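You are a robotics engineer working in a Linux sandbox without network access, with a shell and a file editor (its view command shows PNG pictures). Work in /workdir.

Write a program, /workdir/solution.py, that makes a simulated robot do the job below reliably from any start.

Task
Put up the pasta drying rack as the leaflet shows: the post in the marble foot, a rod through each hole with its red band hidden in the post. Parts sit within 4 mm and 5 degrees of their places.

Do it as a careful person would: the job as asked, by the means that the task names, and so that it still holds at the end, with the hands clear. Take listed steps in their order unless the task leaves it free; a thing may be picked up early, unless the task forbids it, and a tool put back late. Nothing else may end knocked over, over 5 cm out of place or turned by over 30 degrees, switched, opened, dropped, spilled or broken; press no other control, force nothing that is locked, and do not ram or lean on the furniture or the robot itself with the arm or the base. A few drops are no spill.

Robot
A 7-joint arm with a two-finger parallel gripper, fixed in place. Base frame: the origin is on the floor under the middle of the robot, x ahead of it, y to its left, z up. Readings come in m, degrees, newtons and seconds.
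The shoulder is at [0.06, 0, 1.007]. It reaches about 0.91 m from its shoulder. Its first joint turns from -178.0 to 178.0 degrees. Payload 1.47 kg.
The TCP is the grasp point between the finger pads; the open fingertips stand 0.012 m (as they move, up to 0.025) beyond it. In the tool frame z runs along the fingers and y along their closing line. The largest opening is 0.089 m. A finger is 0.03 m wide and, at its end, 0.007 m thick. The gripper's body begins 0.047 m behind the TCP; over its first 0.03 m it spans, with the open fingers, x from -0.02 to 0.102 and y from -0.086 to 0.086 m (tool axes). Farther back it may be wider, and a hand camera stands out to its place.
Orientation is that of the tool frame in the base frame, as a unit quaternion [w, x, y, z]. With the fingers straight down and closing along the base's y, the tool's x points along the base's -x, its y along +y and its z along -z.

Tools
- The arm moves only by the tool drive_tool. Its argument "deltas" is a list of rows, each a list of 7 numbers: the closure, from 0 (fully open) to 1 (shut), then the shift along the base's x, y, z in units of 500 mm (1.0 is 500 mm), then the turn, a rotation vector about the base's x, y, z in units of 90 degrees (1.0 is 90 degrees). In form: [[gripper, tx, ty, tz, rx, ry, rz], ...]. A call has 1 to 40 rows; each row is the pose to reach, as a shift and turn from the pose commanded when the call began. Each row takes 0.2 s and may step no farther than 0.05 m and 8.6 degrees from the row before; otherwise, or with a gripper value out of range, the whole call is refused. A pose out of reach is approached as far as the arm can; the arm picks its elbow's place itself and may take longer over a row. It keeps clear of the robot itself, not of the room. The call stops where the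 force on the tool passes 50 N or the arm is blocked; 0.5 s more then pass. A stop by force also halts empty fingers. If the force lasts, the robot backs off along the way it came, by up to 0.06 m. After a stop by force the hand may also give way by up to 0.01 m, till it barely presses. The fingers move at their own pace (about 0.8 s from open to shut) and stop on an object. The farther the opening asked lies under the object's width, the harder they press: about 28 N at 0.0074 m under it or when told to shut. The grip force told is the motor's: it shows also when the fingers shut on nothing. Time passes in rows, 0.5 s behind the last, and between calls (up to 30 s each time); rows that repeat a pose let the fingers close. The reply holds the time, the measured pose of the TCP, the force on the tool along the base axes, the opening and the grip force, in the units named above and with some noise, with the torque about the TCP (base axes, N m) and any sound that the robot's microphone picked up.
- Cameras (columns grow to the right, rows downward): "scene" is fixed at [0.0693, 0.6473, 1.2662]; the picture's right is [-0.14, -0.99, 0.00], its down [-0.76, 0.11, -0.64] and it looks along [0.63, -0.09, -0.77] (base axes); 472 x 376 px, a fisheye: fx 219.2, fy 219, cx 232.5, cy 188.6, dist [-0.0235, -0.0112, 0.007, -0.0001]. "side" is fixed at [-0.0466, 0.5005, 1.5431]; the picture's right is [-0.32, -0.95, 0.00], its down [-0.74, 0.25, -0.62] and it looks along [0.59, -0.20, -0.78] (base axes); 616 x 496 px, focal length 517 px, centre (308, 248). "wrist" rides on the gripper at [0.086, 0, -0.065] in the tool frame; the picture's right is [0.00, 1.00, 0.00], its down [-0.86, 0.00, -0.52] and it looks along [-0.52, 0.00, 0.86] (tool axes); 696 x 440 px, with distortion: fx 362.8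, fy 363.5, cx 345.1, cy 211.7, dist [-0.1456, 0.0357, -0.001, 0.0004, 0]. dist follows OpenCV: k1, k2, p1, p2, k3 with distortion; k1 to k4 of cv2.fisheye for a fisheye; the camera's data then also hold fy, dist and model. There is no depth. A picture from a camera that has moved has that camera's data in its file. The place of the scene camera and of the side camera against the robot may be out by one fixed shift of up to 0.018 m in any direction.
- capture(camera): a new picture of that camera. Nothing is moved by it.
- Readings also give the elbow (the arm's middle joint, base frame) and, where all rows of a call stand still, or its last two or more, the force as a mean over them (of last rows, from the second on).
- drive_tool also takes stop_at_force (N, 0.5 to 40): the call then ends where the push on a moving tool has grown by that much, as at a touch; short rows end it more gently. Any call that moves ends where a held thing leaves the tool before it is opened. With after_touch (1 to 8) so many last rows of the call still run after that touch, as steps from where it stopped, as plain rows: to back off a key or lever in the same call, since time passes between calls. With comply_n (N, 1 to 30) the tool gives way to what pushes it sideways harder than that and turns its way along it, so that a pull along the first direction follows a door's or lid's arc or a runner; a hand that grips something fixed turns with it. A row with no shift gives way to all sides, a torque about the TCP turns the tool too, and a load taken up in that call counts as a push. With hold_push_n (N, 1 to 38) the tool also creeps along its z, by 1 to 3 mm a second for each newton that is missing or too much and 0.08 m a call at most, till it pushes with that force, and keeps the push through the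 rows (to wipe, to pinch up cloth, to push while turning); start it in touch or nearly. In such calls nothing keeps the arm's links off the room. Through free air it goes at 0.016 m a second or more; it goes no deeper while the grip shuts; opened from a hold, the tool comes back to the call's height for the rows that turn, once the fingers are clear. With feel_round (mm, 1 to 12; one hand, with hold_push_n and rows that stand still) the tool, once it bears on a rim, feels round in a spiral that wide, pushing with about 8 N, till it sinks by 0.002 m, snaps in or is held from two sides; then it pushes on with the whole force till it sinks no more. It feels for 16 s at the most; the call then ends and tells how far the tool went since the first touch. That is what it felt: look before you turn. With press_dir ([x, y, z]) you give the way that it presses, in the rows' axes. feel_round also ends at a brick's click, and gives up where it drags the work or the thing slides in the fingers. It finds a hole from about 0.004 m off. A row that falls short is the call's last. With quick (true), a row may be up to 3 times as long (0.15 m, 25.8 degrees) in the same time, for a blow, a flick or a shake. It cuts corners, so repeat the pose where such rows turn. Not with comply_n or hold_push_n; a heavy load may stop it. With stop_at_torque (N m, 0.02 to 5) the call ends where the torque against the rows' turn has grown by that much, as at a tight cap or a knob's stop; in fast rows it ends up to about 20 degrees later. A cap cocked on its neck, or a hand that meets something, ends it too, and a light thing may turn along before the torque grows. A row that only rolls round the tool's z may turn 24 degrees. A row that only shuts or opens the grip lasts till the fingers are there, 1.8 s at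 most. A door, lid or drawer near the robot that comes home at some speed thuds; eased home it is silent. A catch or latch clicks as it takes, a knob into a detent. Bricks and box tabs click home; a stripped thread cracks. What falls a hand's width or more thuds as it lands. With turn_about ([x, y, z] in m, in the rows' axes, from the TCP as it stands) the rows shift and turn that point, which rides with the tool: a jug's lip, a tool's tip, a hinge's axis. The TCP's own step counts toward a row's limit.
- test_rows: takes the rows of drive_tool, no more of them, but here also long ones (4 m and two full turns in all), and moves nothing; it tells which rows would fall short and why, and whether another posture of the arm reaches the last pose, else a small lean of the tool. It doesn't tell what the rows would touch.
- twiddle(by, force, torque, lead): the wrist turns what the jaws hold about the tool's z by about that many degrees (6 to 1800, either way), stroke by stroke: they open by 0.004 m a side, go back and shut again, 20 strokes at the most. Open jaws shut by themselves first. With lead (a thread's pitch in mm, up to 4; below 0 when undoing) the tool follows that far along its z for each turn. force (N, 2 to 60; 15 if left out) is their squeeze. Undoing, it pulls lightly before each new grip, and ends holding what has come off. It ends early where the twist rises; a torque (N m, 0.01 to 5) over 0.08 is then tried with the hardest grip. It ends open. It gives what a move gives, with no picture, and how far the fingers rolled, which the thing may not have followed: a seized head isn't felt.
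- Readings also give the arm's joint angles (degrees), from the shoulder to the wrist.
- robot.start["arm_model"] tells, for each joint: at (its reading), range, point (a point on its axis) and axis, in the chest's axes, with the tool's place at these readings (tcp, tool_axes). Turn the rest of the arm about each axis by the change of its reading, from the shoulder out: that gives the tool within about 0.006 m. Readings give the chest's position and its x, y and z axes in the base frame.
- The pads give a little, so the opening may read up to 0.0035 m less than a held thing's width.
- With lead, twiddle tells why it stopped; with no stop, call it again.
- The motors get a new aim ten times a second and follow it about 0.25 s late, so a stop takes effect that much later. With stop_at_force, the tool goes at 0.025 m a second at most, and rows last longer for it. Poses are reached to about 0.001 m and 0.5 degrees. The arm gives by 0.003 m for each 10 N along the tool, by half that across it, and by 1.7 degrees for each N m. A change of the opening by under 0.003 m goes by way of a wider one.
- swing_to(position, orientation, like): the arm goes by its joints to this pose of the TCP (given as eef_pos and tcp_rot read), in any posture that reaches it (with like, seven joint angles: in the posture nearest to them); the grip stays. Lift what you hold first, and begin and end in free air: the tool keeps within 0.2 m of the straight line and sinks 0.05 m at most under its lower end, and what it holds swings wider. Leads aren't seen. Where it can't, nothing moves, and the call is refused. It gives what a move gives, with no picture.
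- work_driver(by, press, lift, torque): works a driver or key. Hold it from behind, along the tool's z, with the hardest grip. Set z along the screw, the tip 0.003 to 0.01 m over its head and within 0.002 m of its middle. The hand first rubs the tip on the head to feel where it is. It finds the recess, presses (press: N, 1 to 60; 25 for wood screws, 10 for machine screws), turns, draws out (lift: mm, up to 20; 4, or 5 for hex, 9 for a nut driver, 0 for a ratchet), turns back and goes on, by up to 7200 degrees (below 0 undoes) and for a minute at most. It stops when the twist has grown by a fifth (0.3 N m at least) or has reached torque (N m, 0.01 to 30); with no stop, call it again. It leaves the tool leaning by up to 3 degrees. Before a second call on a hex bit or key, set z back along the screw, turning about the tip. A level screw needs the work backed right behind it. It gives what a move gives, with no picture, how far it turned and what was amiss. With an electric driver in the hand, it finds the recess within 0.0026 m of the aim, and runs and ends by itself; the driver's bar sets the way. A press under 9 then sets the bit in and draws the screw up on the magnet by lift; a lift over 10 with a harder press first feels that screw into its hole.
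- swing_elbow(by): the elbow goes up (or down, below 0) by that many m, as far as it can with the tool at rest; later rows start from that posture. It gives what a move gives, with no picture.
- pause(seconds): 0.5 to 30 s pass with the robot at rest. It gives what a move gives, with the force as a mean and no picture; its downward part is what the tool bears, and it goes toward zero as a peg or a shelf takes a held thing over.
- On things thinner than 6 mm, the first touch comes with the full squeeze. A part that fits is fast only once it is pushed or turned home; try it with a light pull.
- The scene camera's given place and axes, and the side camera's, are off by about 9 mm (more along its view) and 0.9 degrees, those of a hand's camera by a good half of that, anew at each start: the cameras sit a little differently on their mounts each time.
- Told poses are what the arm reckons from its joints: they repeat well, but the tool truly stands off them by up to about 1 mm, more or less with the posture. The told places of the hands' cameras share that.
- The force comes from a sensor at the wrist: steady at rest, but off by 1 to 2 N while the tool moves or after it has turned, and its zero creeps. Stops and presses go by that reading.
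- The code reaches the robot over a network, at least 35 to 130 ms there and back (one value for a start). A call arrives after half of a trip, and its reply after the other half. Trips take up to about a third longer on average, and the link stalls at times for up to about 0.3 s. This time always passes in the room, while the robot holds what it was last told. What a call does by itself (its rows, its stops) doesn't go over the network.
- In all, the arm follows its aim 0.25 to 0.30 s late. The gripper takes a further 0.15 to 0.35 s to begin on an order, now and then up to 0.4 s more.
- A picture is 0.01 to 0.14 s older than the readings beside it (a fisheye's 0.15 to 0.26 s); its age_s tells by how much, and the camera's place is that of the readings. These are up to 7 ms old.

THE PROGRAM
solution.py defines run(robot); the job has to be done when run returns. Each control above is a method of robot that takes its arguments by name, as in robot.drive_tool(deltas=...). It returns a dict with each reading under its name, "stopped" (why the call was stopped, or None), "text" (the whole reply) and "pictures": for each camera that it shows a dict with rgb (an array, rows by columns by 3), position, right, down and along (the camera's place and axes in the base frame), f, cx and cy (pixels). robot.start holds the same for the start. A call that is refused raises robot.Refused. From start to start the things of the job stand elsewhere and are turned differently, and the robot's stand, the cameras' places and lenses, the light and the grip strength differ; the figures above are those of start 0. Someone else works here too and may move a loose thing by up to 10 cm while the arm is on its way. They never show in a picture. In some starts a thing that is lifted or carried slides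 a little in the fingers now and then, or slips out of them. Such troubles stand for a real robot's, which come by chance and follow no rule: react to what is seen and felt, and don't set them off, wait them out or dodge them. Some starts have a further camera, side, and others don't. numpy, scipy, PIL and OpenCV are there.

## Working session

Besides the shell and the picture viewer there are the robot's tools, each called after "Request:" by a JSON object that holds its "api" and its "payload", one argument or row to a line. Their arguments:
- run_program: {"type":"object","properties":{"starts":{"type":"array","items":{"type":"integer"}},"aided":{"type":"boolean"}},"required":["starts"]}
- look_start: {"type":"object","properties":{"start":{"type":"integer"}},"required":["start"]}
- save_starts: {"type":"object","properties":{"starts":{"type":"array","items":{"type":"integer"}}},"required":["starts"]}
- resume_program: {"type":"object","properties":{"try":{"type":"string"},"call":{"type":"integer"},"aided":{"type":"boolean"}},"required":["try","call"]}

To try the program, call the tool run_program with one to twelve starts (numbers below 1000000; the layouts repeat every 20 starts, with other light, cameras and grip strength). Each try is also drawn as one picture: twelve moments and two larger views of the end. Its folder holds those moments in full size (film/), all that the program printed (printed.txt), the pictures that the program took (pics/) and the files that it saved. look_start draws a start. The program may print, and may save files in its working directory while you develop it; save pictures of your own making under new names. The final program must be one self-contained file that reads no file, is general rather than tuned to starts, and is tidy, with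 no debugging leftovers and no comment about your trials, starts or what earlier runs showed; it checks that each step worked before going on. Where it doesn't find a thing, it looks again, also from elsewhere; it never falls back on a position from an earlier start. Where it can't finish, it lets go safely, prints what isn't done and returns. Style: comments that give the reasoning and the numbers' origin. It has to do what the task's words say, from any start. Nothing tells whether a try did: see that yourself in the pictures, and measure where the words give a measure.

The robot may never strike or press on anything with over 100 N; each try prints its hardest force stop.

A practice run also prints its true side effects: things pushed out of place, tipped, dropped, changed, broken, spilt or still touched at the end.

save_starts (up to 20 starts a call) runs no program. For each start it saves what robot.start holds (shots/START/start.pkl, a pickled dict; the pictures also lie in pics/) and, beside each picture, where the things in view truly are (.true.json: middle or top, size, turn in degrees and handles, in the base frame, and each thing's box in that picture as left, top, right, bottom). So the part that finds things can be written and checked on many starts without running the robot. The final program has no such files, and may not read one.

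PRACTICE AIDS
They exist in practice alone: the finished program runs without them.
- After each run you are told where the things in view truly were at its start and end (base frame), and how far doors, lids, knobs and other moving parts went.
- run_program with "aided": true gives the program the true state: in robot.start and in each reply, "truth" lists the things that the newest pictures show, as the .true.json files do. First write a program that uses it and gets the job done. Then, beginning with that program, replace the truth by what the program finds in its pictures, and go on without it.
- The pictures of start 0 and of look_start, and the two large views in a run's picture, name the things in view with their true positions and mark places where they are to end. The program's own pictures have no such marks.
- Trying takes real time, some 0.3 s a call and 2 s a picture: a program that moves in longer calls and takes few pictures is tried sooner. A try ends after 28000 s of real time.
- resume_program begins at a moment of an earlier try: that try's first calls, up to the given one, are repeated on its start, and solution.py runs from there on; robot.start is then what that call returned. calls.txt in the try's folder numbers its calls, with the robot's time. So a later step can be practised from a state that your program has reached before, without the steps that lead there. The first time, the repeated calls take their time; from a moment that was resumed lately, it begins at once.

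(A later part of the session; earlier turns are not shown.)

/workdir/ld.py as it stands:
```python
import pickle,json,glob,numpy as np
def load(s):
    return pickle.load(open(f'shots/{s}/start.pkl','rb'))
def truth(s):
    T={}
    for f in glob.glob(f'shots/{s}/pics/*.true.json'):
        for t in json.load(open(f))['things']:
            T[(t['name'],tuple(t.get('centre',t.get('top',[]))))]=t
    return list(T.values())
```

View /workdir/pics/all_side.png

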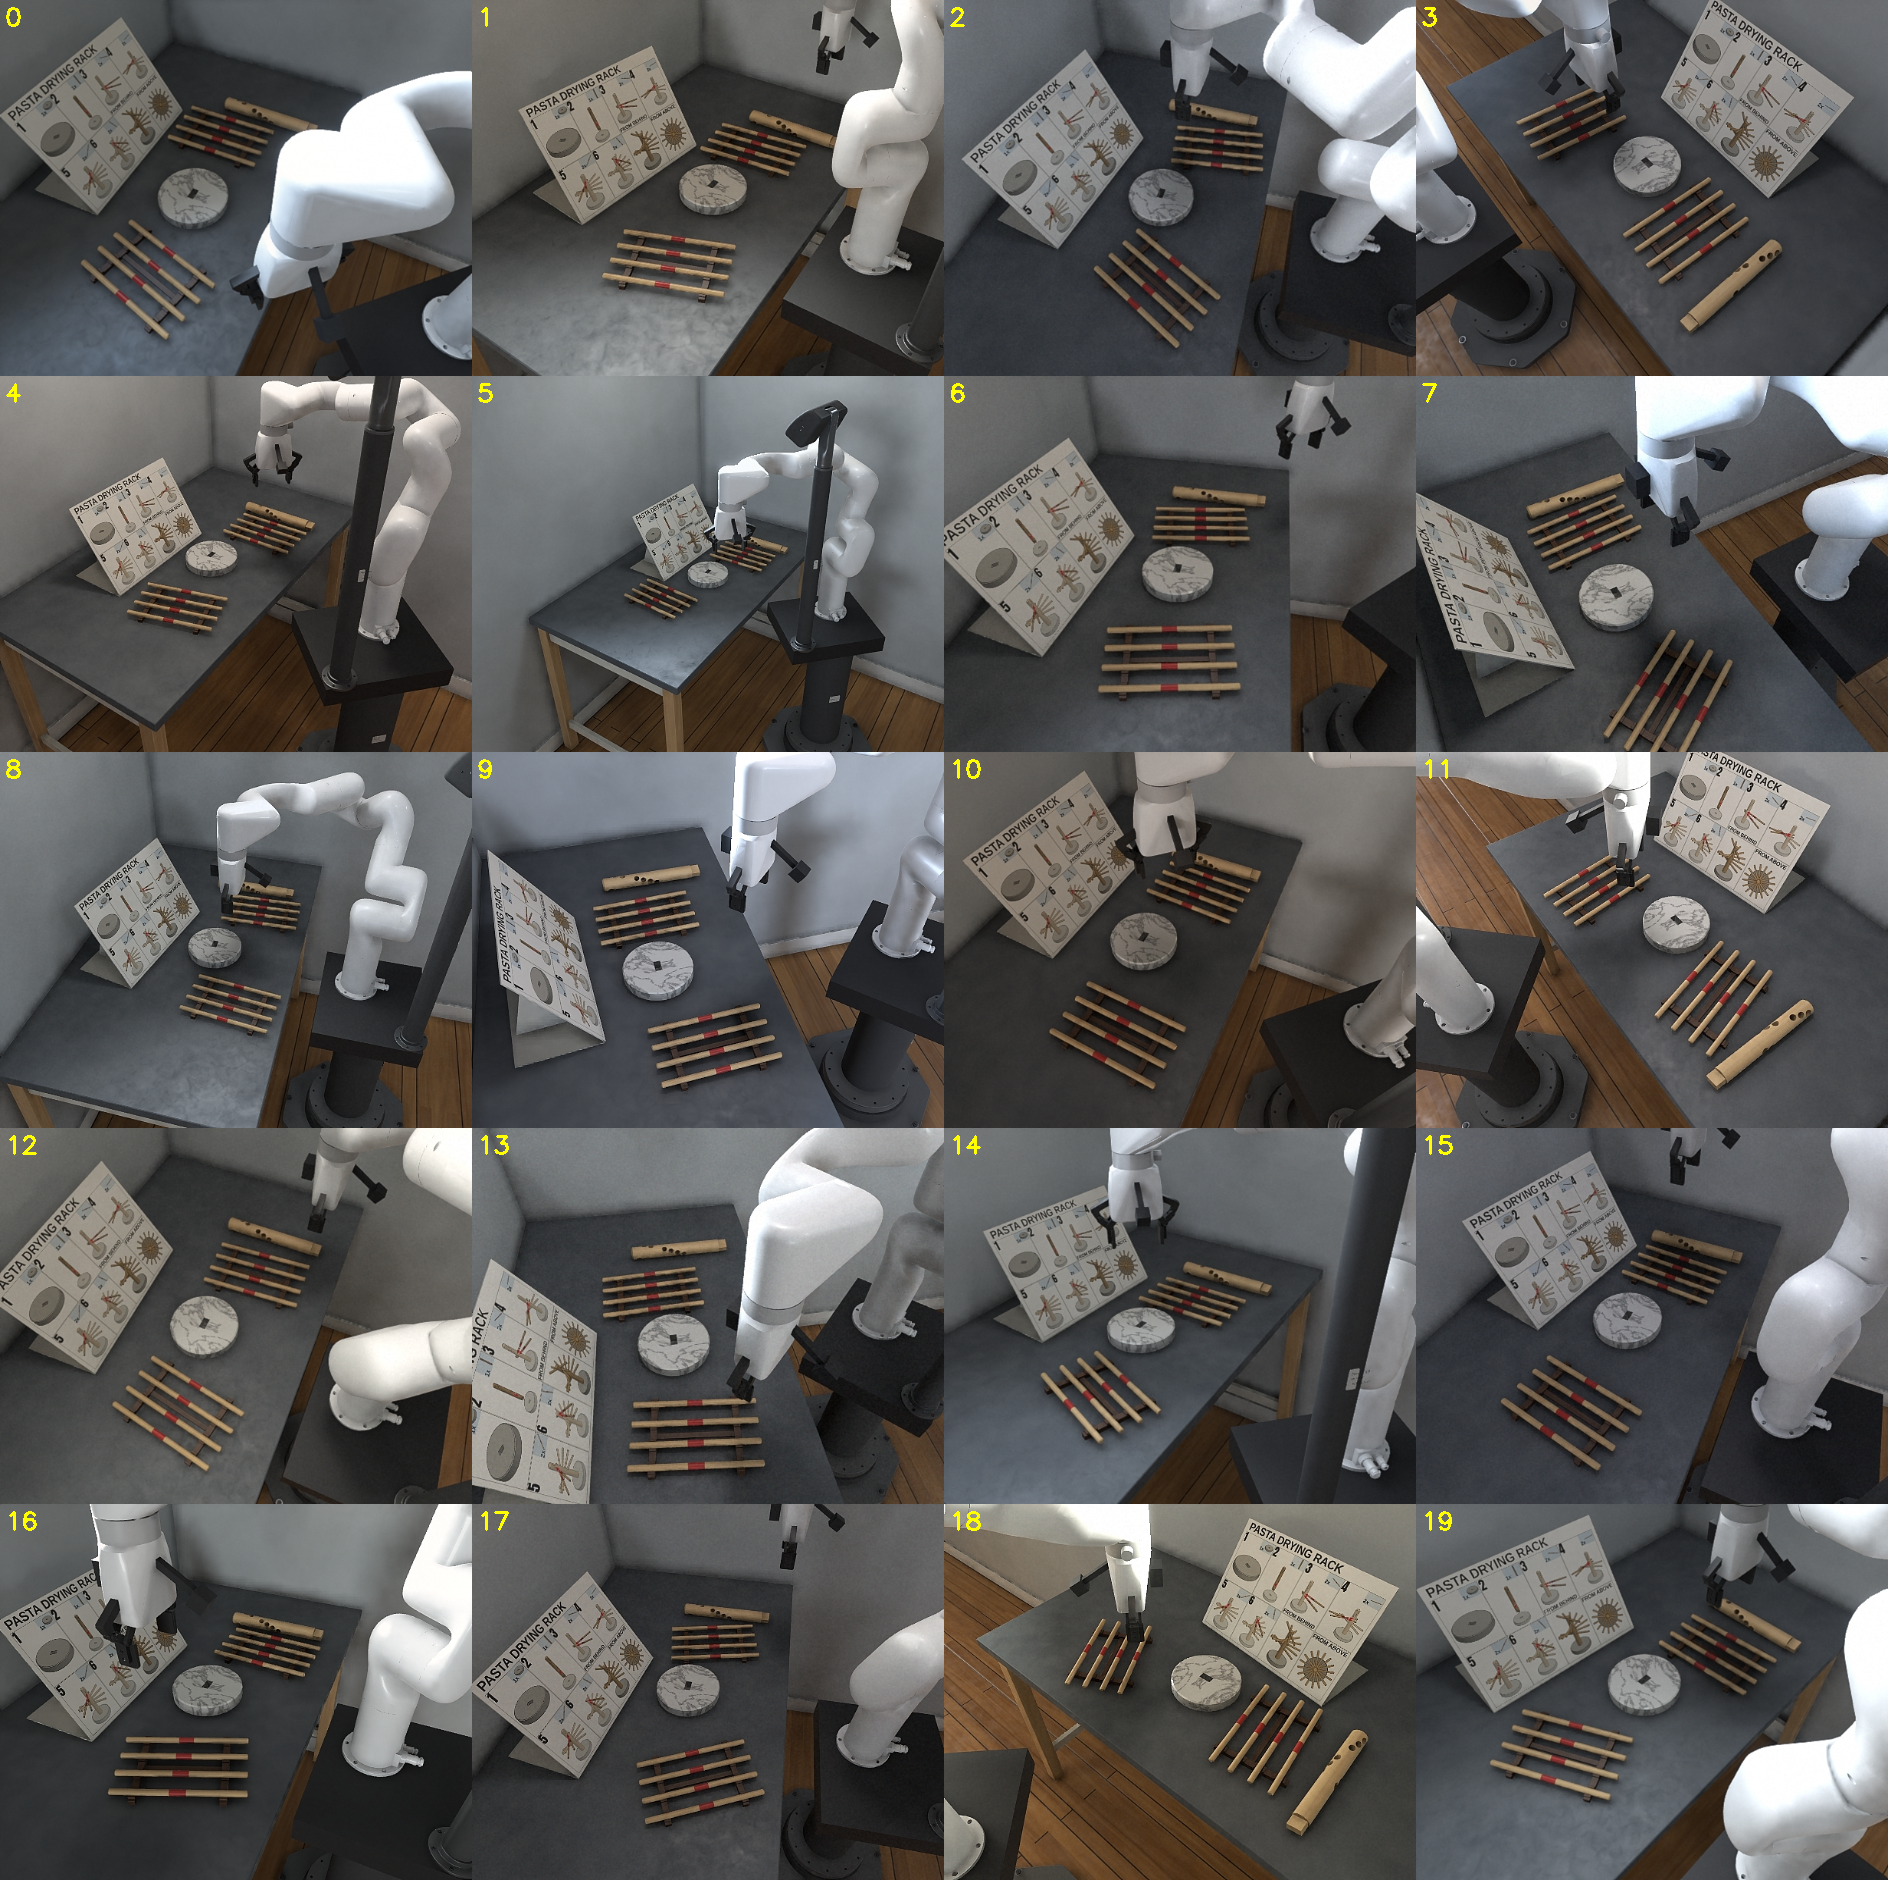

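View /workdir/pics/z.png

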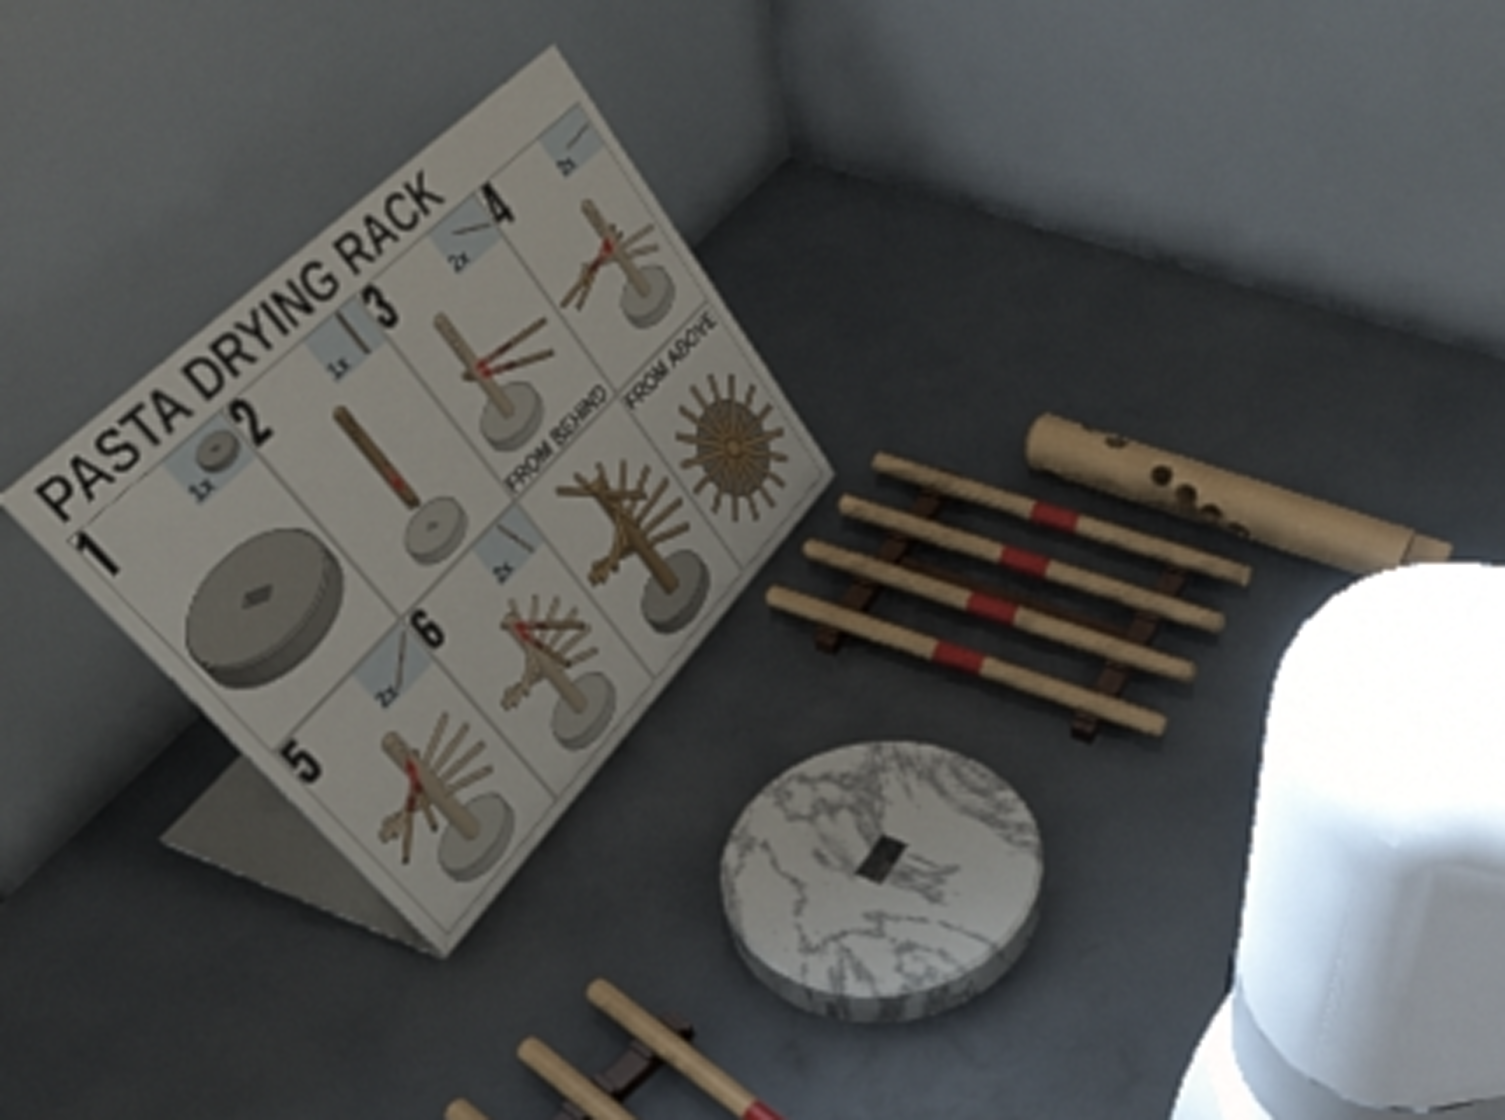

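```bash
cd /workdir; python3 -c "
from ld import *
for s in range(20):
    d=load(s)
    T=truth(s)
    def g(n): return [(t['centre'][:2],t['yaw']) for t in T if t['name']==n]
    print(s,'tcp',np.round(d['eef_pos'],2),'foot',g('marble foot'),'post',g('rack post'),'leaf',g('leaflet'),'rest',g('rod rest'),len(g('drying rod')))
    print('     scene',d['pictures']['scene']['position'],'side',d['pictures']['side']['position'], 'wf',[d['pictures']['wrist'][k] for k in ('f','fy','cx','cy')],d['pictures']['wrist']['dist'][:2], set(tuple(t['size'])+(t['centre'][2],) for t in T if t['name'] in('rack post',)))
"
```

```text
0 tcp [0.15 0.35 1.  ] foot [] post [([0.748, 0.118], -45.0)] leaf [] rest [([0.368, 0.553], -58.0)] 8
     scene [0.0693 0.6473 1.2662] side [-0.0466  0.5005  1.5431] wf [362.8, 363.5, 345.1, 211.7] [-0.1456  0.0357] {(0.036, 0.036, 0.282, 0.758)}
1 tcp [ 0.34 -0.35  0.99] foot [([0.465, 0.01], -90.0)] post [([0.412, -0.345], -90.0)] leaf [] rest [([0.466, -0.202], -84.0)] 8
     scene [0.2156 0.4865 1.2627] side [-0.0828  0.8646  1.6287] wf [362.8, 363.5, 345.1, 211.7] [-0.1456  0.0357] {(0.036, 0.036, 0.282, 0.758)}
2 tcp [ 0.46 -0.05  1.05] foot [([0.515, 0.01], -90.0)] post [([0.462, -0.345], -90.0)] leaf [([0.77, 0.002], -100.0)] rest [([0.412, -0.206], -81.0), ([0.451, 0.241], -115.0)] 8
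     scene [0.2231 0.635  1.4233] side [0.3053 0.5416 1.5787] wf [362.8, 363.5, 345.1, 211.7] [-0.1456  0.0357] {(0.036, 0.036, 0.282, 0.758)}
3 tcp [ 0.45 -0.12  1.02] foot [([0.515, -0.19], -90.0)] post [([0.462, -0.545], -90.0)] leaf [([0.79, -0.241], -92.0)] rest [([0.451, 0.053], -97.0), ([0.475, -0.382], -93.0)] 8
     scene [0.4209 0.6363 1.2719] side [ 0.1696 -0.6115  1.6165] wf [362.8, 363.5, 345.1, 211.7] [-0.1456  0.0357] {(0.036, 0.036, 0.282, 0.758)}
4 tcp [0.4  0.23 1.06] foot [([0.463, 0.407], -45.0)] post [([0.677, 0.118], -45.0)] leaf [] rest [([0.581, 0.197], -44.0)] 8
     scene [ 0.0731 -0.4958  1.4302] side [-0.9334  0.6037  1.7854] wf [362.8, 363.5, 345.1, 211.7] [-0.1456  0.0357] {(0.036, 0.036, 0.282, 0.758)}
5 tcp [0.03 0.41 1.09] foot [] post [([0.606, 0.118], -45.0)] leaf [] rest [] 8
     scene [0.0471 0.4944 1.4198] side [-1.4133  0.792   1.9705] wf [362.8, 363.5, 345.1, 211.7] [-0.1456  0.0357] {(0.036, 0.036, 0.282, 0.758)}
6 tcp [0.46 0.14 0.99] foot [([0.463, 0.477], -45.0)] post [([0.677, 0.189], -45.0)] leaf [] rest [([0.596, 0.314], -35.0)] 8
     scene [0.0668 0.5119 1.2671] side [-0.1062  0.8336  1.415 ] wf [362.8, 363.5, 345.1, 211.7] [-0.1456  0.0357] {(0.036, 0.036, 0.282, 0.758)}
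7 tcp [ 0.45 -0.09  1.08] foot [([0.515, -0.19], -90.0)] post [([0.462, -0.545], -90.0)] leaf [([0.77, -0.285], -89.0)] rest [([0.527, 0.075], -61.0)] 8
     scene [0.2358 0.4849 1.2682] side [0.6964 0.3024 1.6018] wf [362.8, 363.5, 345.1, 211.7] [-0.1456  0.0357] {(0.036, 0.036, 0.282, 0.758)}
8 tcp [0.44 0.02 1.01] foot [([0.515, -0.04], -90.0)] post [([0.462, -0.395], -90.0)] leaf [([0.761, -0.036], -102.0)] rest [([0.403, 0.178], -96.0), ([0.411, -0.265], -88.0)] 8
     scene [0.2395 0.4763 1.2886] side [0.1324 1.1589 1.8959] wf [362.8, 363.5, 345.1, 211.7] [-0.1456  0.0357] {(0.036, 0.036, 0.282, 0.758)}
9 tcp [0.33 0.37 1.07] foot [([0.534, 0.407], -45.0)] post [([0.748, 0.118], -45.0)] leaf [] rest [([0.316, 0.521], -44.0)] 8
     scene [0.2312 0.6302 1.2693] side [0.0301 1.07   1.7301] wf [362.8, 363.5, 345.1, 211.7] [-0.1456  0.0357] {(0.036, 0.036, 0.282, 0.758)}
10 tcp [0.39 0.36 1.05] foot [([0.463, 0.407], -45.0)] post [([0.677, 0.118], -45.0)] leaf [([0.708, 0.548], -48.0)] rest [([0.243, 0.529], -47.0), ([0.586, 0.208], -48.0)] 8
     scene [0.0752 0.6557 1.2731] side [-0.1178  0.5102  1.5331] wf [362.8, 363.5, 345.1, 211.7] [-0.1456  0.0357] {(0.036, 0.036, 0.282, 0.758)}
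11 tcp [0.41 0.22 1.03] foot [([0.499, 0.301], -45.0)] post [([0.712, 0.012], -45.0)] leaf [] rest [([0.61, 0.112], -30.0), ([0.272, 0.401], -38.0)] 8
     scene [0.3875 0.4919 1.263 ] side [ 0.531  -0.3355  1.5663] wf [362.8, 363.5, 345.1, 211.7] [-0.1456  0.0357] {(0.036, 0.036, 0.282, 0.758)}
12 tcp [ 0.28 -0.27  1.01] foot [([0.465, -0.04], -90.0)] post [([0.412, -0.395], -90.0)] leaf [] rest [([0.406, -0.251], -86.0)] 8
     scene [0.3998 0.6197 1.2954] side [0.2039 0.3708 1.6149] wf [362.8, 363.5, 345.1, 211.7] [-0.1456  0.0357] {(0.036, 0.036, 0.282, 0.758)}
13 tcp [0.16 0.47 1.  ] foot [([0.428, 0.371], -45.0)] post [([0.642, 0.082], -45.0)] leaf [] rest [([0.249, 0.523], -52.0)] 8
     scene [ 0.2088 -0.4838  1.4263] side [0.0313 0.7956 1.5155] wf [362.8, 363.5, 345.1, 211.7] [-0.1456  0.0357] {(0.036, 0.036, 0.282, 0.758)}
14 tcp [0.4  0.35 1.07] foot [([0.534, 0.336], -45.0)] post [([0.748, 0.047], -45.0)] leaf [] rest [([0.312, 0.463], -65.0), ([0.648, 0.175], -45.0)] 8
     scene [0.4037 0.484  1.264 ] side [-0.559   0.4824  1.4993] wf [362.8, 363.5, 345.1, 211.7] [-0.1456  0.0357] {(0.036, 0.036, 0.282, 0.758)}
15 tcp [ 0.41 -0.3   1.07] foot [([0.465, -0.09], -90.0)] post [([0.412, -0.445], -90.0)] leaf [([0.716, -0.201], -100.0)] rest [([0.426, -0.307], -95.0)] 8
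     scene [0.3988 0.6197 1.2952] side [0.1487 0.4866 1.4939] wf [362.8, 363.5, 345.1, 211.7] [-0.1456  0.0357] {(0.036, 0.036, 0.282, 0.758)}
16 tcp [0.4  0.23 1.07] foot [([0.465, -0.04], -90.0)] post [([0.412, -0.395], -90.0)] leaf [] rest [([0.401, 0.195], -68.0)] 8
     scene [0.0447 0.4823 1.4253] side [0.0906 0.614  1.3794] wf [362.8, 363.5, 345.1, 211.7] [-0.1456  0.0357] {(0.036, 0.036, 0.282, 0.758)}
17 tcp [ 0.3  -0.3   1.06] foot [([0.515, -0.09], -90.0)] post [([0.462, -0.445], -90.0)] leaf [] rest [([0.48, -0.298], -77.0)] 8
     scene [0.2385 0.4756 1.2876] side [0.3461 0.541  1.514 ] wf [362.8, 363.5, 345.1, 211.7] [-0.1456  0.0357] {(0.036, 0.036, 0.282, 0.758)}
18 tcp [0.42 0.32 0.99] foot [([0.569, 0.371], -45.0)] post [([0.783, 0.082], -45.0)] leaf [([0.789, 0.51], -55.0)] rest [([0.336, 0.493], -18.0), ([0.686, 0.2], -39.0)] 8
     scene [0.3855 0.6403 1.4246] side [ 0.4525 -0.3235  1.5031] wf [362.8, 363.5, 345.1, 211.7] [-0.1456  0.0357] {(0.036, 0.036, 0.282, 0.758)}
19 tcp [ 0.41 -0.26  1.03] foot [([0.515, -0.14], -90.0)] post [([0.462, -0.495], -90.0)] leaf [] rest [([0.459, -0.342], -87.0)] 8
     scene [0.2124 0.4816 1.2664] side [0.0684 0.3045 1.5481] wf [362.8, 363.5, 345.1, 211.7] [-0.1456  0.0357] {(0.036, 0.036, 0.282, 0.758)}
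```

View /workdir/pics/all_scene.png

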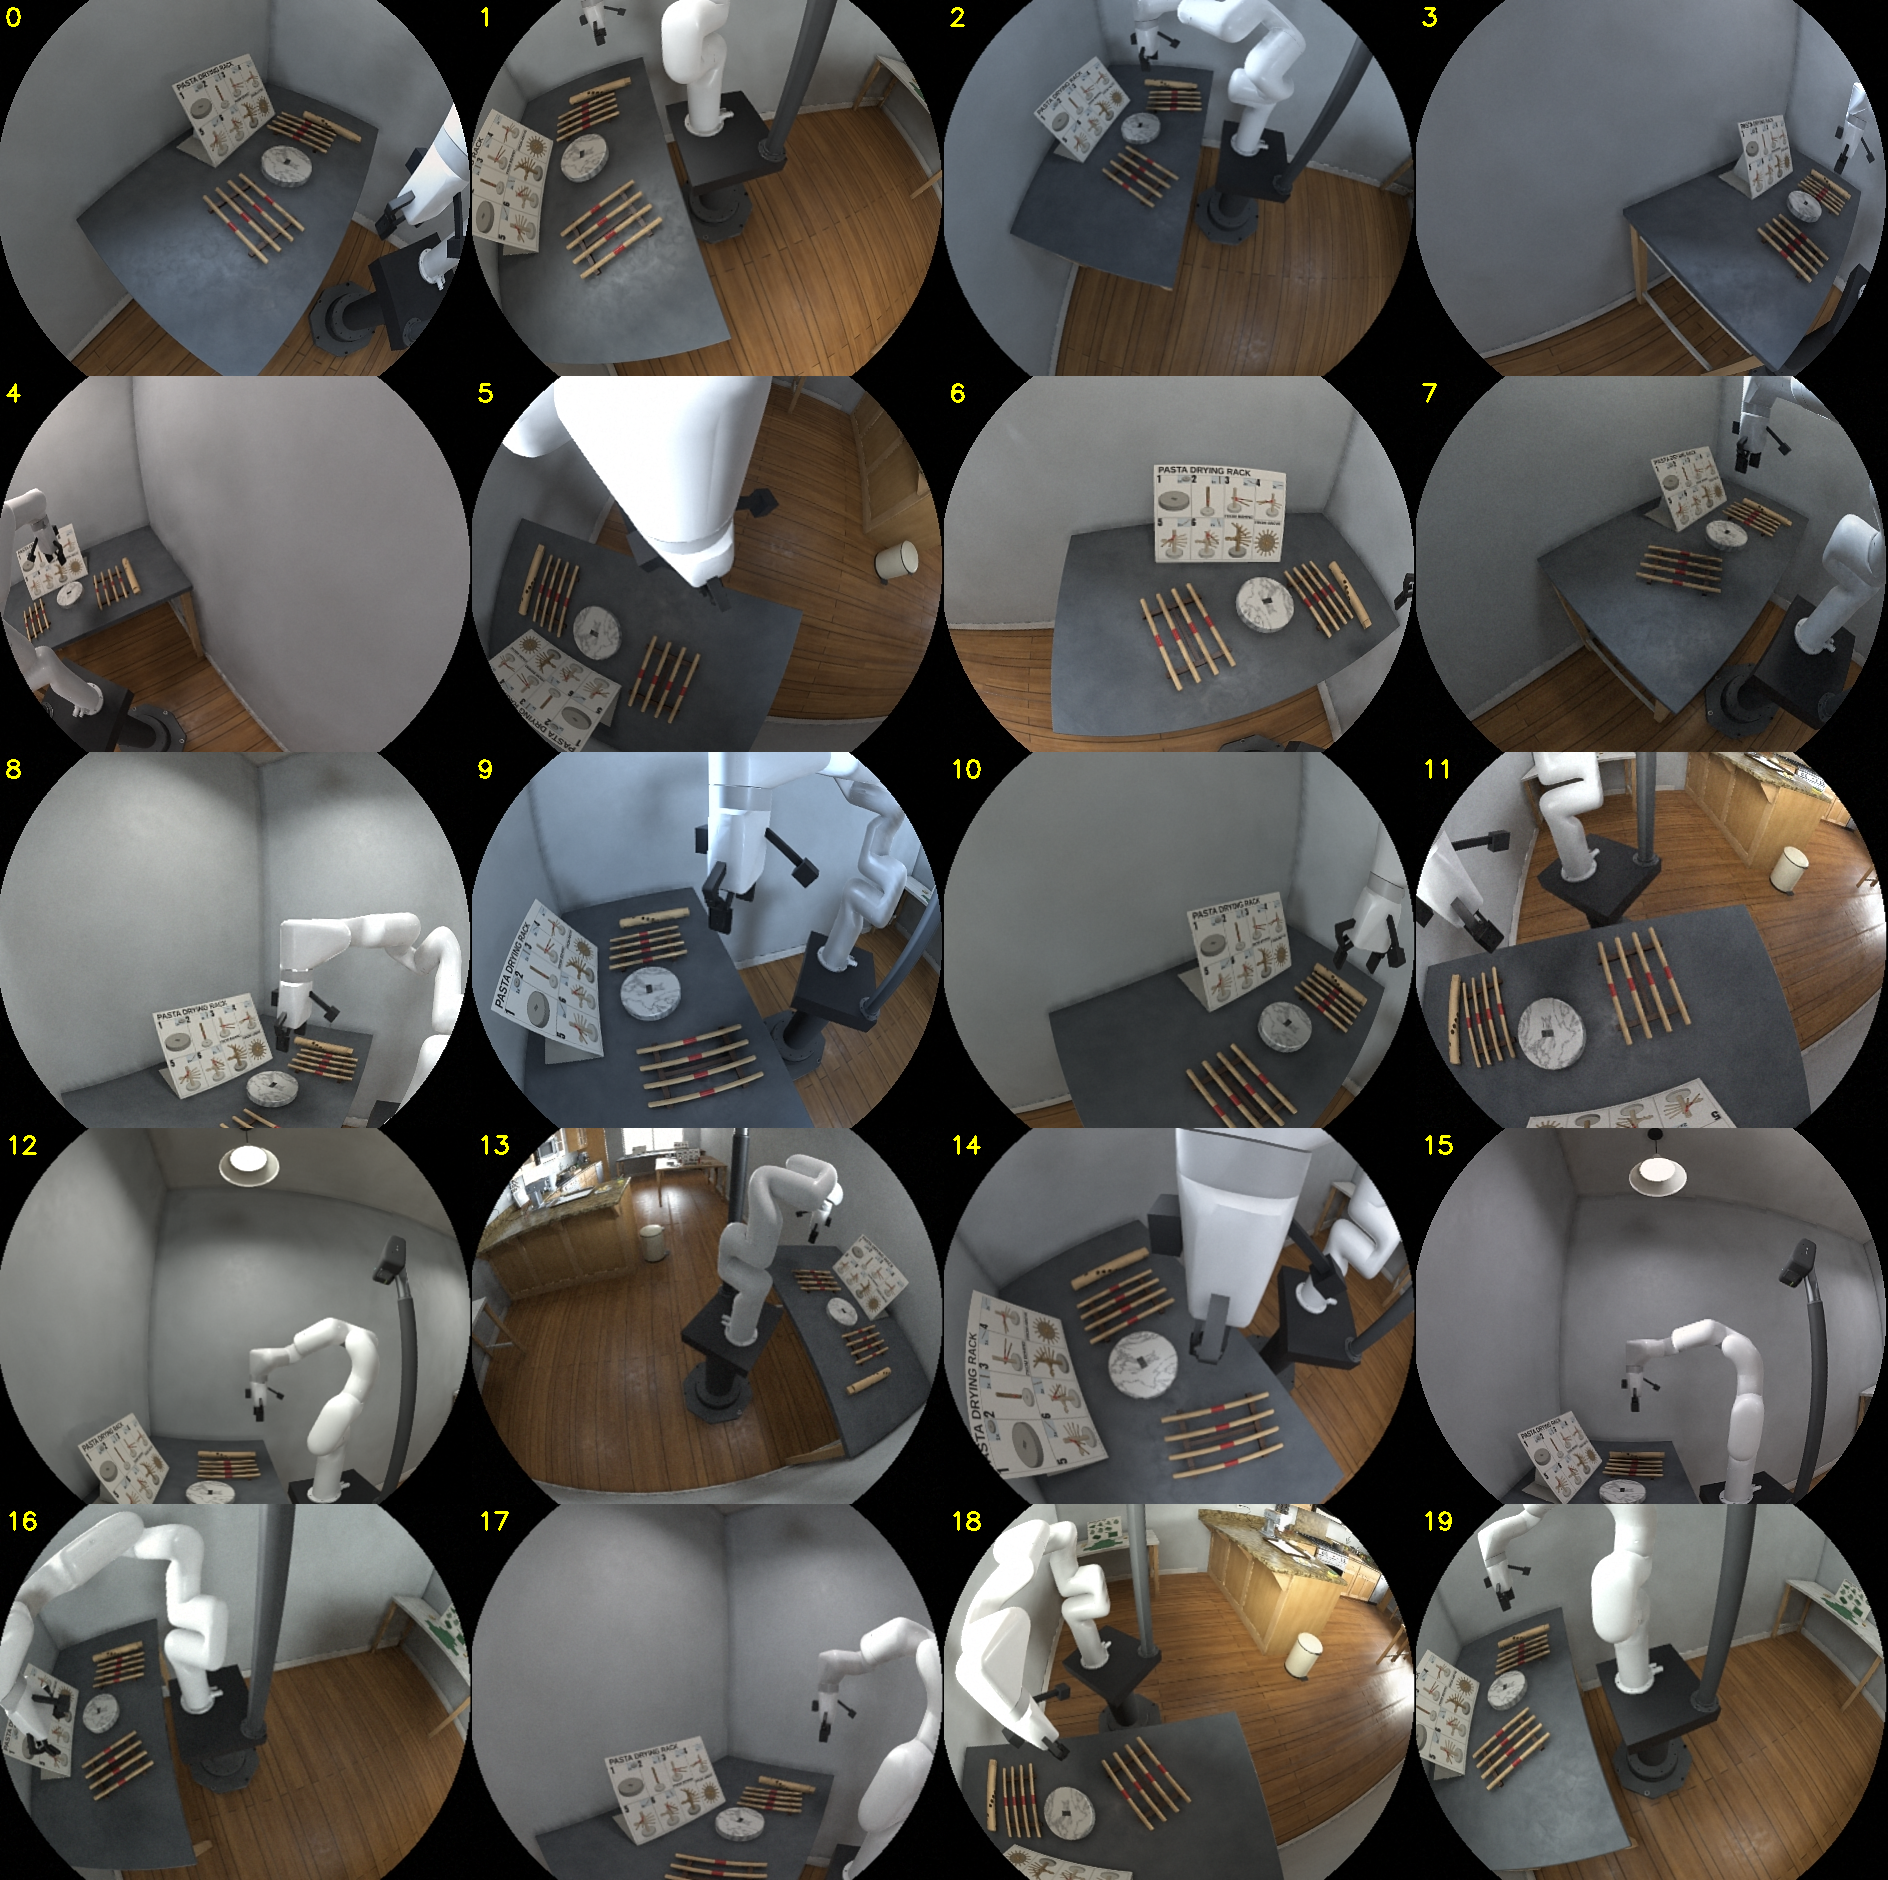

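```bash
cd /workdir; mkdir -p dev; cat > dev/base0.py <<'E'
import numpy as np, cv2, pickle
from scipy.spatial.transform import Rotation as Rot
UP=np.array([0,0,1.0])
def hand(psi,al):
    psi,al=np.radians([psi,al])
    h=np.array([np.cos(psi),np.sin(psi),0]); y=np.cross(UP,h); z=h*np.sin(al)-UP*np.cos(al)
    return np.column_stack([np.cross(y,z),y,z])
class Arm:
    def __init__(s,robot):
        s.r=robot; s.g=0.0; s.take(robot.start); s.log=[]
    def take(s,r):
        s.last=r; s.p=np.array(r['eef_pos']); q=r['tcp_rot']; s.R=Rot.from_quat([*q[1:],q[0]]).as_matrix(); return r
    def move(s,p,R=None,step=0.045,ang=8,hold=1,**kw):
        R=s.R if R is None else R
        for _ in range(5):
            d=np.array(p)-s.p; w=Rot.from_matrix(R@s.R.T).as_rotvec(degrees=True)
            n=int(max(1,np.ceil(np.linalg.norm(d)/step),np.ceil(np.linalg.norm(w)/ang)))
            rows=[[s.g,*(d*min(1,k/n)/0.5),*(w*min(1,k/n)/90)] for k in range(1,n+1+hold)]
            r=s.take(s.r.drive_tool(deltas=[[float(x) for x in q] for q in rows[:40]],**kw))
            if r['stopped']: print('STOP',r['stopped']); break
            if len(rows)<=40: break
        return r
    def grip(s,g):
        s.g=g; return s.take(s.r.drive_tool(deltas=[[g,0,0,0,0,0,0]]*3))
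    def pic(s,name,cam='wrist'):
        r=s.r.capture(camera=cam)
        s.log.append((name,{k:v for k,v in s.last.items() if k!='pictures'},r)); return r
    def save(s): pickle.dump(s.log,open('log.pkl','wb'))
E
cat dev/base0.py > solution.py; cat >> solution.py <<'E'
CAM=np.array([0.086,0,-0.065])
def run(robot):
    a=Arm(robot)
    print([m for m in dir(robot) if not m.startswith('_')])
    def view(name,c,psi,al):
        R=hand(psi,al); p=np.array(c)-R@CAM
        r=a.move(p,R,hold=2)
        print(name,np.round(a.p-p,4),np.round(Rot.from_matrix(a.R@R.T).as_rotvec(degrees=True),2),r['joint angles'],r['time_s'],r['wrist_force'],list(r['pictures']))
        return a.pic(name)
    r=view('over',[0.35,0,1.3],0,-20); print(a.last['text']); print(r['text'], r.keys()); print({k:v for k,v in r['pictures']['wrist'].items() if k!='rgb'})
    view('leaf',[0.48,0.02,1.03],-10,30)
    a.pic('s','side')
    view('foot',[0.515,0.01,0.93],0,-31)
    a.pic('s','side')
    view('foot2',[0.47,0.01,0.875],0,-5)
    view('up',[0.42,-0.2,1.0],0,-31)
    view('post',[0.462,-0.345,1.02],0,-31)
    view('post1',[0.52,-0.345,0.90],0,-25)
    view('post2',[0.42,-0.345,0.90],0,-25)
    view('post3',[0.33,-0.345,0.90],0,-25)
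    view('post4',[0.26,-0.345,0.87],0,5)
    view('up',[0.33,-0.2,1.0],0,0)
    print(robot.test_rows(deltas=[[0,0.2,0,0,0,0,0],[0,1.5,0,0,0,0,0]])['text'])
    a.grip(1.0); print(a.last['text']); a.pic('shut')
    a.save()
E
```

```text
(no output)
```

Request:
{"api": "run_program", "payload": {
  "starts": [2],
  "aided": true
}}

```text
start 2: the program ran to its end; ended at 23 s after 27 calls; force stops 0; side effects: none; picture: runs/002_start2/film.png
truly, at the start (base frame, m): rack post middle [0.462, -0.345, 0.758], turned -90.0 degrees; drying rod middle [0.48, 0.304, 0.758], turned -115.0 degrees; drying rod middle [0.461, 0.263, 0.758], turned -115.0 degrees; drying rod middle [0.441, 0.222, 0.758], turned -115.0 degrees; drying rod middle [0.422, 0.181, 0.758], turned -115.0 degrees; drying rod middle [0.401, -0.139, 0.758], turned -81.0 degrees; drying rod middle [0.408, -0.183, 0.758], turned -81.0 degrees; drying rod middle [0.415, -0.227, 0.758], turned -81.0 degrees; drying rod middle [0.422, -0.272, 0.758], turned -81.0 degrees; marble foot middle [0.515, 0.01, 0.756], turned -90.0 degrees; rod rest middle [0.412, -0.206, 0.748], turned -81.0 degrees; leaflet middle [0.77, 0.002, 0.873], turned -100.0 degrees; rod rest middle [0.451, 0.241, 0.748], turned -115.0 degrees
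truly, at the end (base frame, m): rack post middle [0.462, -0.345, 0.758], turned -90.0 degrees; drying rod middle [0.48, 0.304, 0.758], turned -115.0 degrees; drying rod middle [0.461, 0.263, 0.758], turned -115.0 degrees; drying rod middle [0.441, 0.222, 0.758], turned -115.0 degrees; drying rod middle [0.422, 0.181, 0.758], turned -115.0 degrees; drying rod middle [0.401, -0.139, 0.758], turned -81.0 degrees; drying rod middle [0.408, -0.183, 0.758], turned -81.0 degrees; drying rod middle [0.415, -0.227, 0.758], turned -81.0 degrees; drying rod middle [0.422, -0.272, 0.758], turned -81.0 degrees; rod rest middle [0.412, -0.206, 0.748], turned -81.0 degrees; marble foot middle [0.515, 0.01, 0.756], turned -90.0 degrees; leaflet middle [0.77, 0.002, 0.873], turned -100.0 degrees
: [-108.4, -31.3, 72.4, 72.5, 22.3, 131.7, 149.9]
elbow: [0.1511, 0.1159, 1.2661]
joints allow a turn about the tool's z of: [60.0, -360.0]
chest position: [-0.0001, 0.0001, 1.007]
chest axes: [[1.0, 0.0, 0.0], [0.0, 1.0, 0.0], [0.0, 0.0, 1.0]]
taken dict_keys(['stopped', 'text', 'taken', 'truth', 'pictures'])
{'position': array([ 3.4870e-01, -7.0000e-04,  1.3007e+00]), 'right': array([-0.0039,  1.    ,  0.0046]), 'down': array([0.9802, 0.0029, 0.1982]), 'along': array([ 0.1982,  0.0053, -0.9802]), 'f': 362.8, 'cx': 345.1, 'cy': 211.7, 'fy': 363.5, 'dist': array([-0.1456,  0.0357, -0.001 ,  0.0004,  0.    ]), 'model': 'radial', 'age_s': 0.112}
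leaf [0.0003 0.0009 0.0001] [ 0.03 -0.03 -0.33] [-89.3, -57.1, 71.1, 124.5, 68.5, 59.2, 147.5] 4.3 [-0.6, 0.0, 0.1] []
foot [-0.     -0.0005  0.0002] [ 0.11  0.1  -0.03] [-137.1, -64.2, 110.6, 79.7, 45.5, 104.1, 151.5] 7.0 [0.0, 0.8, 0.0] []
foot2 [-0.0006  0.0001 -0.0002] [-0.01  0.27 -0.23] [-114.4, -58.7, 102.2, 113.3, 60.6, 72.4, 142.1] 8.9 [0.0, 0.3, -0.1] []
up [-0.     -0.0002  0.0002] [ 0.17 -0.04  0.19] [-144.8, -56.8, 99.6, 95.6, 32.4, 97.5, 126.3] 11.1 [0.3, 0.6, 0.0] []
post [-0.0016  0.0101 -0.0017] [-0.3  -0.15  0.2 ] [-175.3, -71.5, 95.3, 60.1, 44.2, 110.9, 118.3] 12.7 [0.0, 0.2, -0.4] []
post1 [-0.0657  0.0112  0.1077] [-0.19  5.27  0.75] [-175.0, -71.8, 95.7, 60.5, 44.8, 110.0, 118.2] 13.5 [0.1, 0.2, -0.2] []
post2 [-0.0002 -0.0008  0.0001] [-0.22  0.18  0.05] [-166.7, -78.6, 97.4, 83.0, 54.3, 93.6, 112.2] 15.2 [0.4, 0.6, -0.1] []
post3 [ 0.0002  0.0008 -0.0001] [ 0.29 -0.18 -0.3 ] [-158.8, -77.4, 95.0, 104.0, 54.3, 86.9, 101.1] 16.6 [0.1, 0.5, -0.1] []
post4 [-0.0001 -0.0007  0.0001] [-0.12  0.3   0.22] [-153.3, -65.2, 91.2, 128.2, 75.5, 74.7, 80.0] 18.5 [0.0, 0.3, -0.1] []
up [0.0002 0.0001 0.0003] [ 0.23 -0.11 -0.34] [-124.5, -67.0, 70.0, 127.1, 60.0, 91.0, 104.3] 20.5 [-0.4, 0.4, -0.1] []
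would fall short: row 2 (row 2: joint 1 at its end (1 is at the shoulder); short by 0.443 m and 0.0 degrees; no clear posture reaches the last pose from here)
time_s: 22.8
eef_pos: [0.4162, -0.2, 0.9353]
tcp_rot: [0.001, 0.003, 1.0, 0.002]
wrist_force: [0.0, 0.2, 0.2]
mean force: [-0.14, 0.31, -0.05]
moment: [-0.03, 0.0, 0.01]
finger_gap: 0.0
grip_force: 23.1
joint angles: [-124.6, -67.0, 70.0, 127.0, 60.0, 91.0, 104.3]
elbow: [0.2499, 0.1881, 1.1381]
joints allow a turn about the tool's z of: [80.0, -320.0]
chest position: [-0.0001, 0.0001, 1.007]
chest axes: [[1.0, 0.0, 0.0], [0.0, 1.0, 0.0], [0.0, 0.0, 1.0]]
```

```bash
cd /workdir; ls runs/002_start2 runs/002_start2/pics; head -22 runs/002_start2/printed.txt; cat runs/002_start2/calls.txt | head -5
cat > dev/mont.py <<'E'
import sys,cv2,numpy as np
def mont(ims,cols,out,scale=1):
    h=max(i.shape[0] for i in ims); w=max(i.shape[1] for i in ims)
    ims=[cv2.copyMakeBorder(i,0,h-i.shape[0],0,w-i.shape[1],cv2.BORDER_CONSTANT) for i in ims]
    while len(ims)%cols: ims.append(np.zeros_like(ims[0]))
    m=np.vstack([np.hstack(ims[r:r+cols]) for r in range(0,len(ims),cols)])
    if scale!=1: m=cv2.resize(m,None,fx=scale,fy=scale,interpolation=cv2.INTER_AREA if scale<1 else cv2.INTER_CUBIC)
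    cv2.imwrite(out,m)
if __name__=='__main__':
    ims=[]
    for f in sys.argv[3:]:
        i=cv2.imread(f); cv2.putText(i,f.split('/')[-1][:-4],(3,15),0,0.5,(0,255,255),1); ims.append(i)
    mont(ims,int(sys.argv[1]),'/workdir/pics/m.png',float(sys.argv[2]))
E
python3 dev/mont.py 3 0.95 $(ls runs/002_start2/pics/*.png | grep -v 000_)
```

```text
runs/002_start2:
calls.txt
film
film.png
log.pkl
pics
printed.txt
solution.py

runs/002_start2/pics:
000_scene.json
000_scene.png
000_side.json
000_side.png
000_wrist.json
000_wrist.png
002_wrist.json
002_wrist.png
004_wrist.json
004_wrist.png
005_side.json
005_side.png
008_wrist.json
008_wrist.png
009_side.json
009_side.png
011_wrist.json
011_wrist.png
013_wrist.json
013_wrist.png
016_wrist.json
016_wrist.png
018_wrist.json
018_wrist.png
020_wrist.json
020_wrist.png
022_wrist.json
022_wrist.png
025_wrist.json
025_wrist.png
027_wrist.json
027_wrist.png
030_wrist.json
030_wrist.png
['Refused', 'start']
over [-0.0003 -0.0003 -0.    ] [ 0.15 -0.19  0.21] [-108.4, -31.3, 72.4, 72.5, 22.3, 131.7, 149.9] 1.8 [-0.1, 0.3, -0.3] []
time_s: 1.8
eef_pos: [0.4083, -0.0003, 1.2095]
tcp_rot: [-0.172, -0.002, 0.985, 0.001]
wrist_force: [-0.1, 0.3, -0.3]
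mean force: [-0.54, 0.8, 0.57]
moment: [-0.03, -0.01, 0.03]
finger_gap: 0.0888
grip_force: 0.1
joint angles: [-108.4, -31.3, 72.4, 72.5, 22.3, 131.7, 149.9]
elbow: [0.1511, 0.1159, 1.2661]
joints allow a turn about the tool's z of: [60.0, -360.0]
chest position: [-0.0001, 0.0001, 1.007]
chest axes: [[1.0, 0.0, 0.0], [0.0, 1.0, 0.0], [0.0, 0.0, 1.0]]
taken dict_keys(['stopped', 'text', 'taken', 'truth', 'pictures'])
{'position': array([ 3.4870e-01, -7.0000e-04,  1.3007e+00]), 'right': array([-0.0039,  1.    ,  0.0046]), 'down': array([0.9802, 0.0029, 0.1982]), 'along': array([ 0.1982,  0.0053, -0.9802]), 'f': 362.8, 'cx': 345.1, 'cy': 211.7, 'fy': 363.5, 'dist': array([-0.1456,  0.0357, -0.001 ,  0.0004,  0.    ]), 'model': 'radial', 'age_s': 0.112}
leaf [0.0003 0.0009 0.0001] [ 0.03 -0.03 -0.33] [-89.3, -57.1, 71.1, 124.5, 68.5, 59.2, 147.5] 4.3 [-0.6, 0.0, 0.1] []
foot [-0.     -0.0005  0.0002] [ 0.11  0.1  -0.03] [-137.1, -64.2, 110.6, 79.7, 45.5, 104.1, 151.5] 7.0 [0.0, 0.8, 0.0] []
foot2 [-0.0006  0.0001 -0.0002] [-0.01  0.27 -0.23] [-114.4, -58.7, 102.2, 113.3, 60.6, 72.4, 142.1] 8.9 [0.0, 0.3, -0.1] []
up [-0.     -0.0002  0.0002] [ 0.17 -0.04  0.19] [-144.8, -56.8, 99.6, 95.6, 32.4, 97.5, 126.3] 11.1 [0.3, 0.6, 0.0] []
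post [-0.0016  0.0101 -0.0017] [-0.3  -0.15  0.2 ] [-175.3, -71.5, 95.3, 60.1, 44.2, 110.9, 118.3] 12.7 [0.0, 0.2, -0.4] []
1 1.8 s drive_tool
2 1.9 s capture
3 4.3 s drive_tool
4 4.3 s capture
5 4.4 s capture
```

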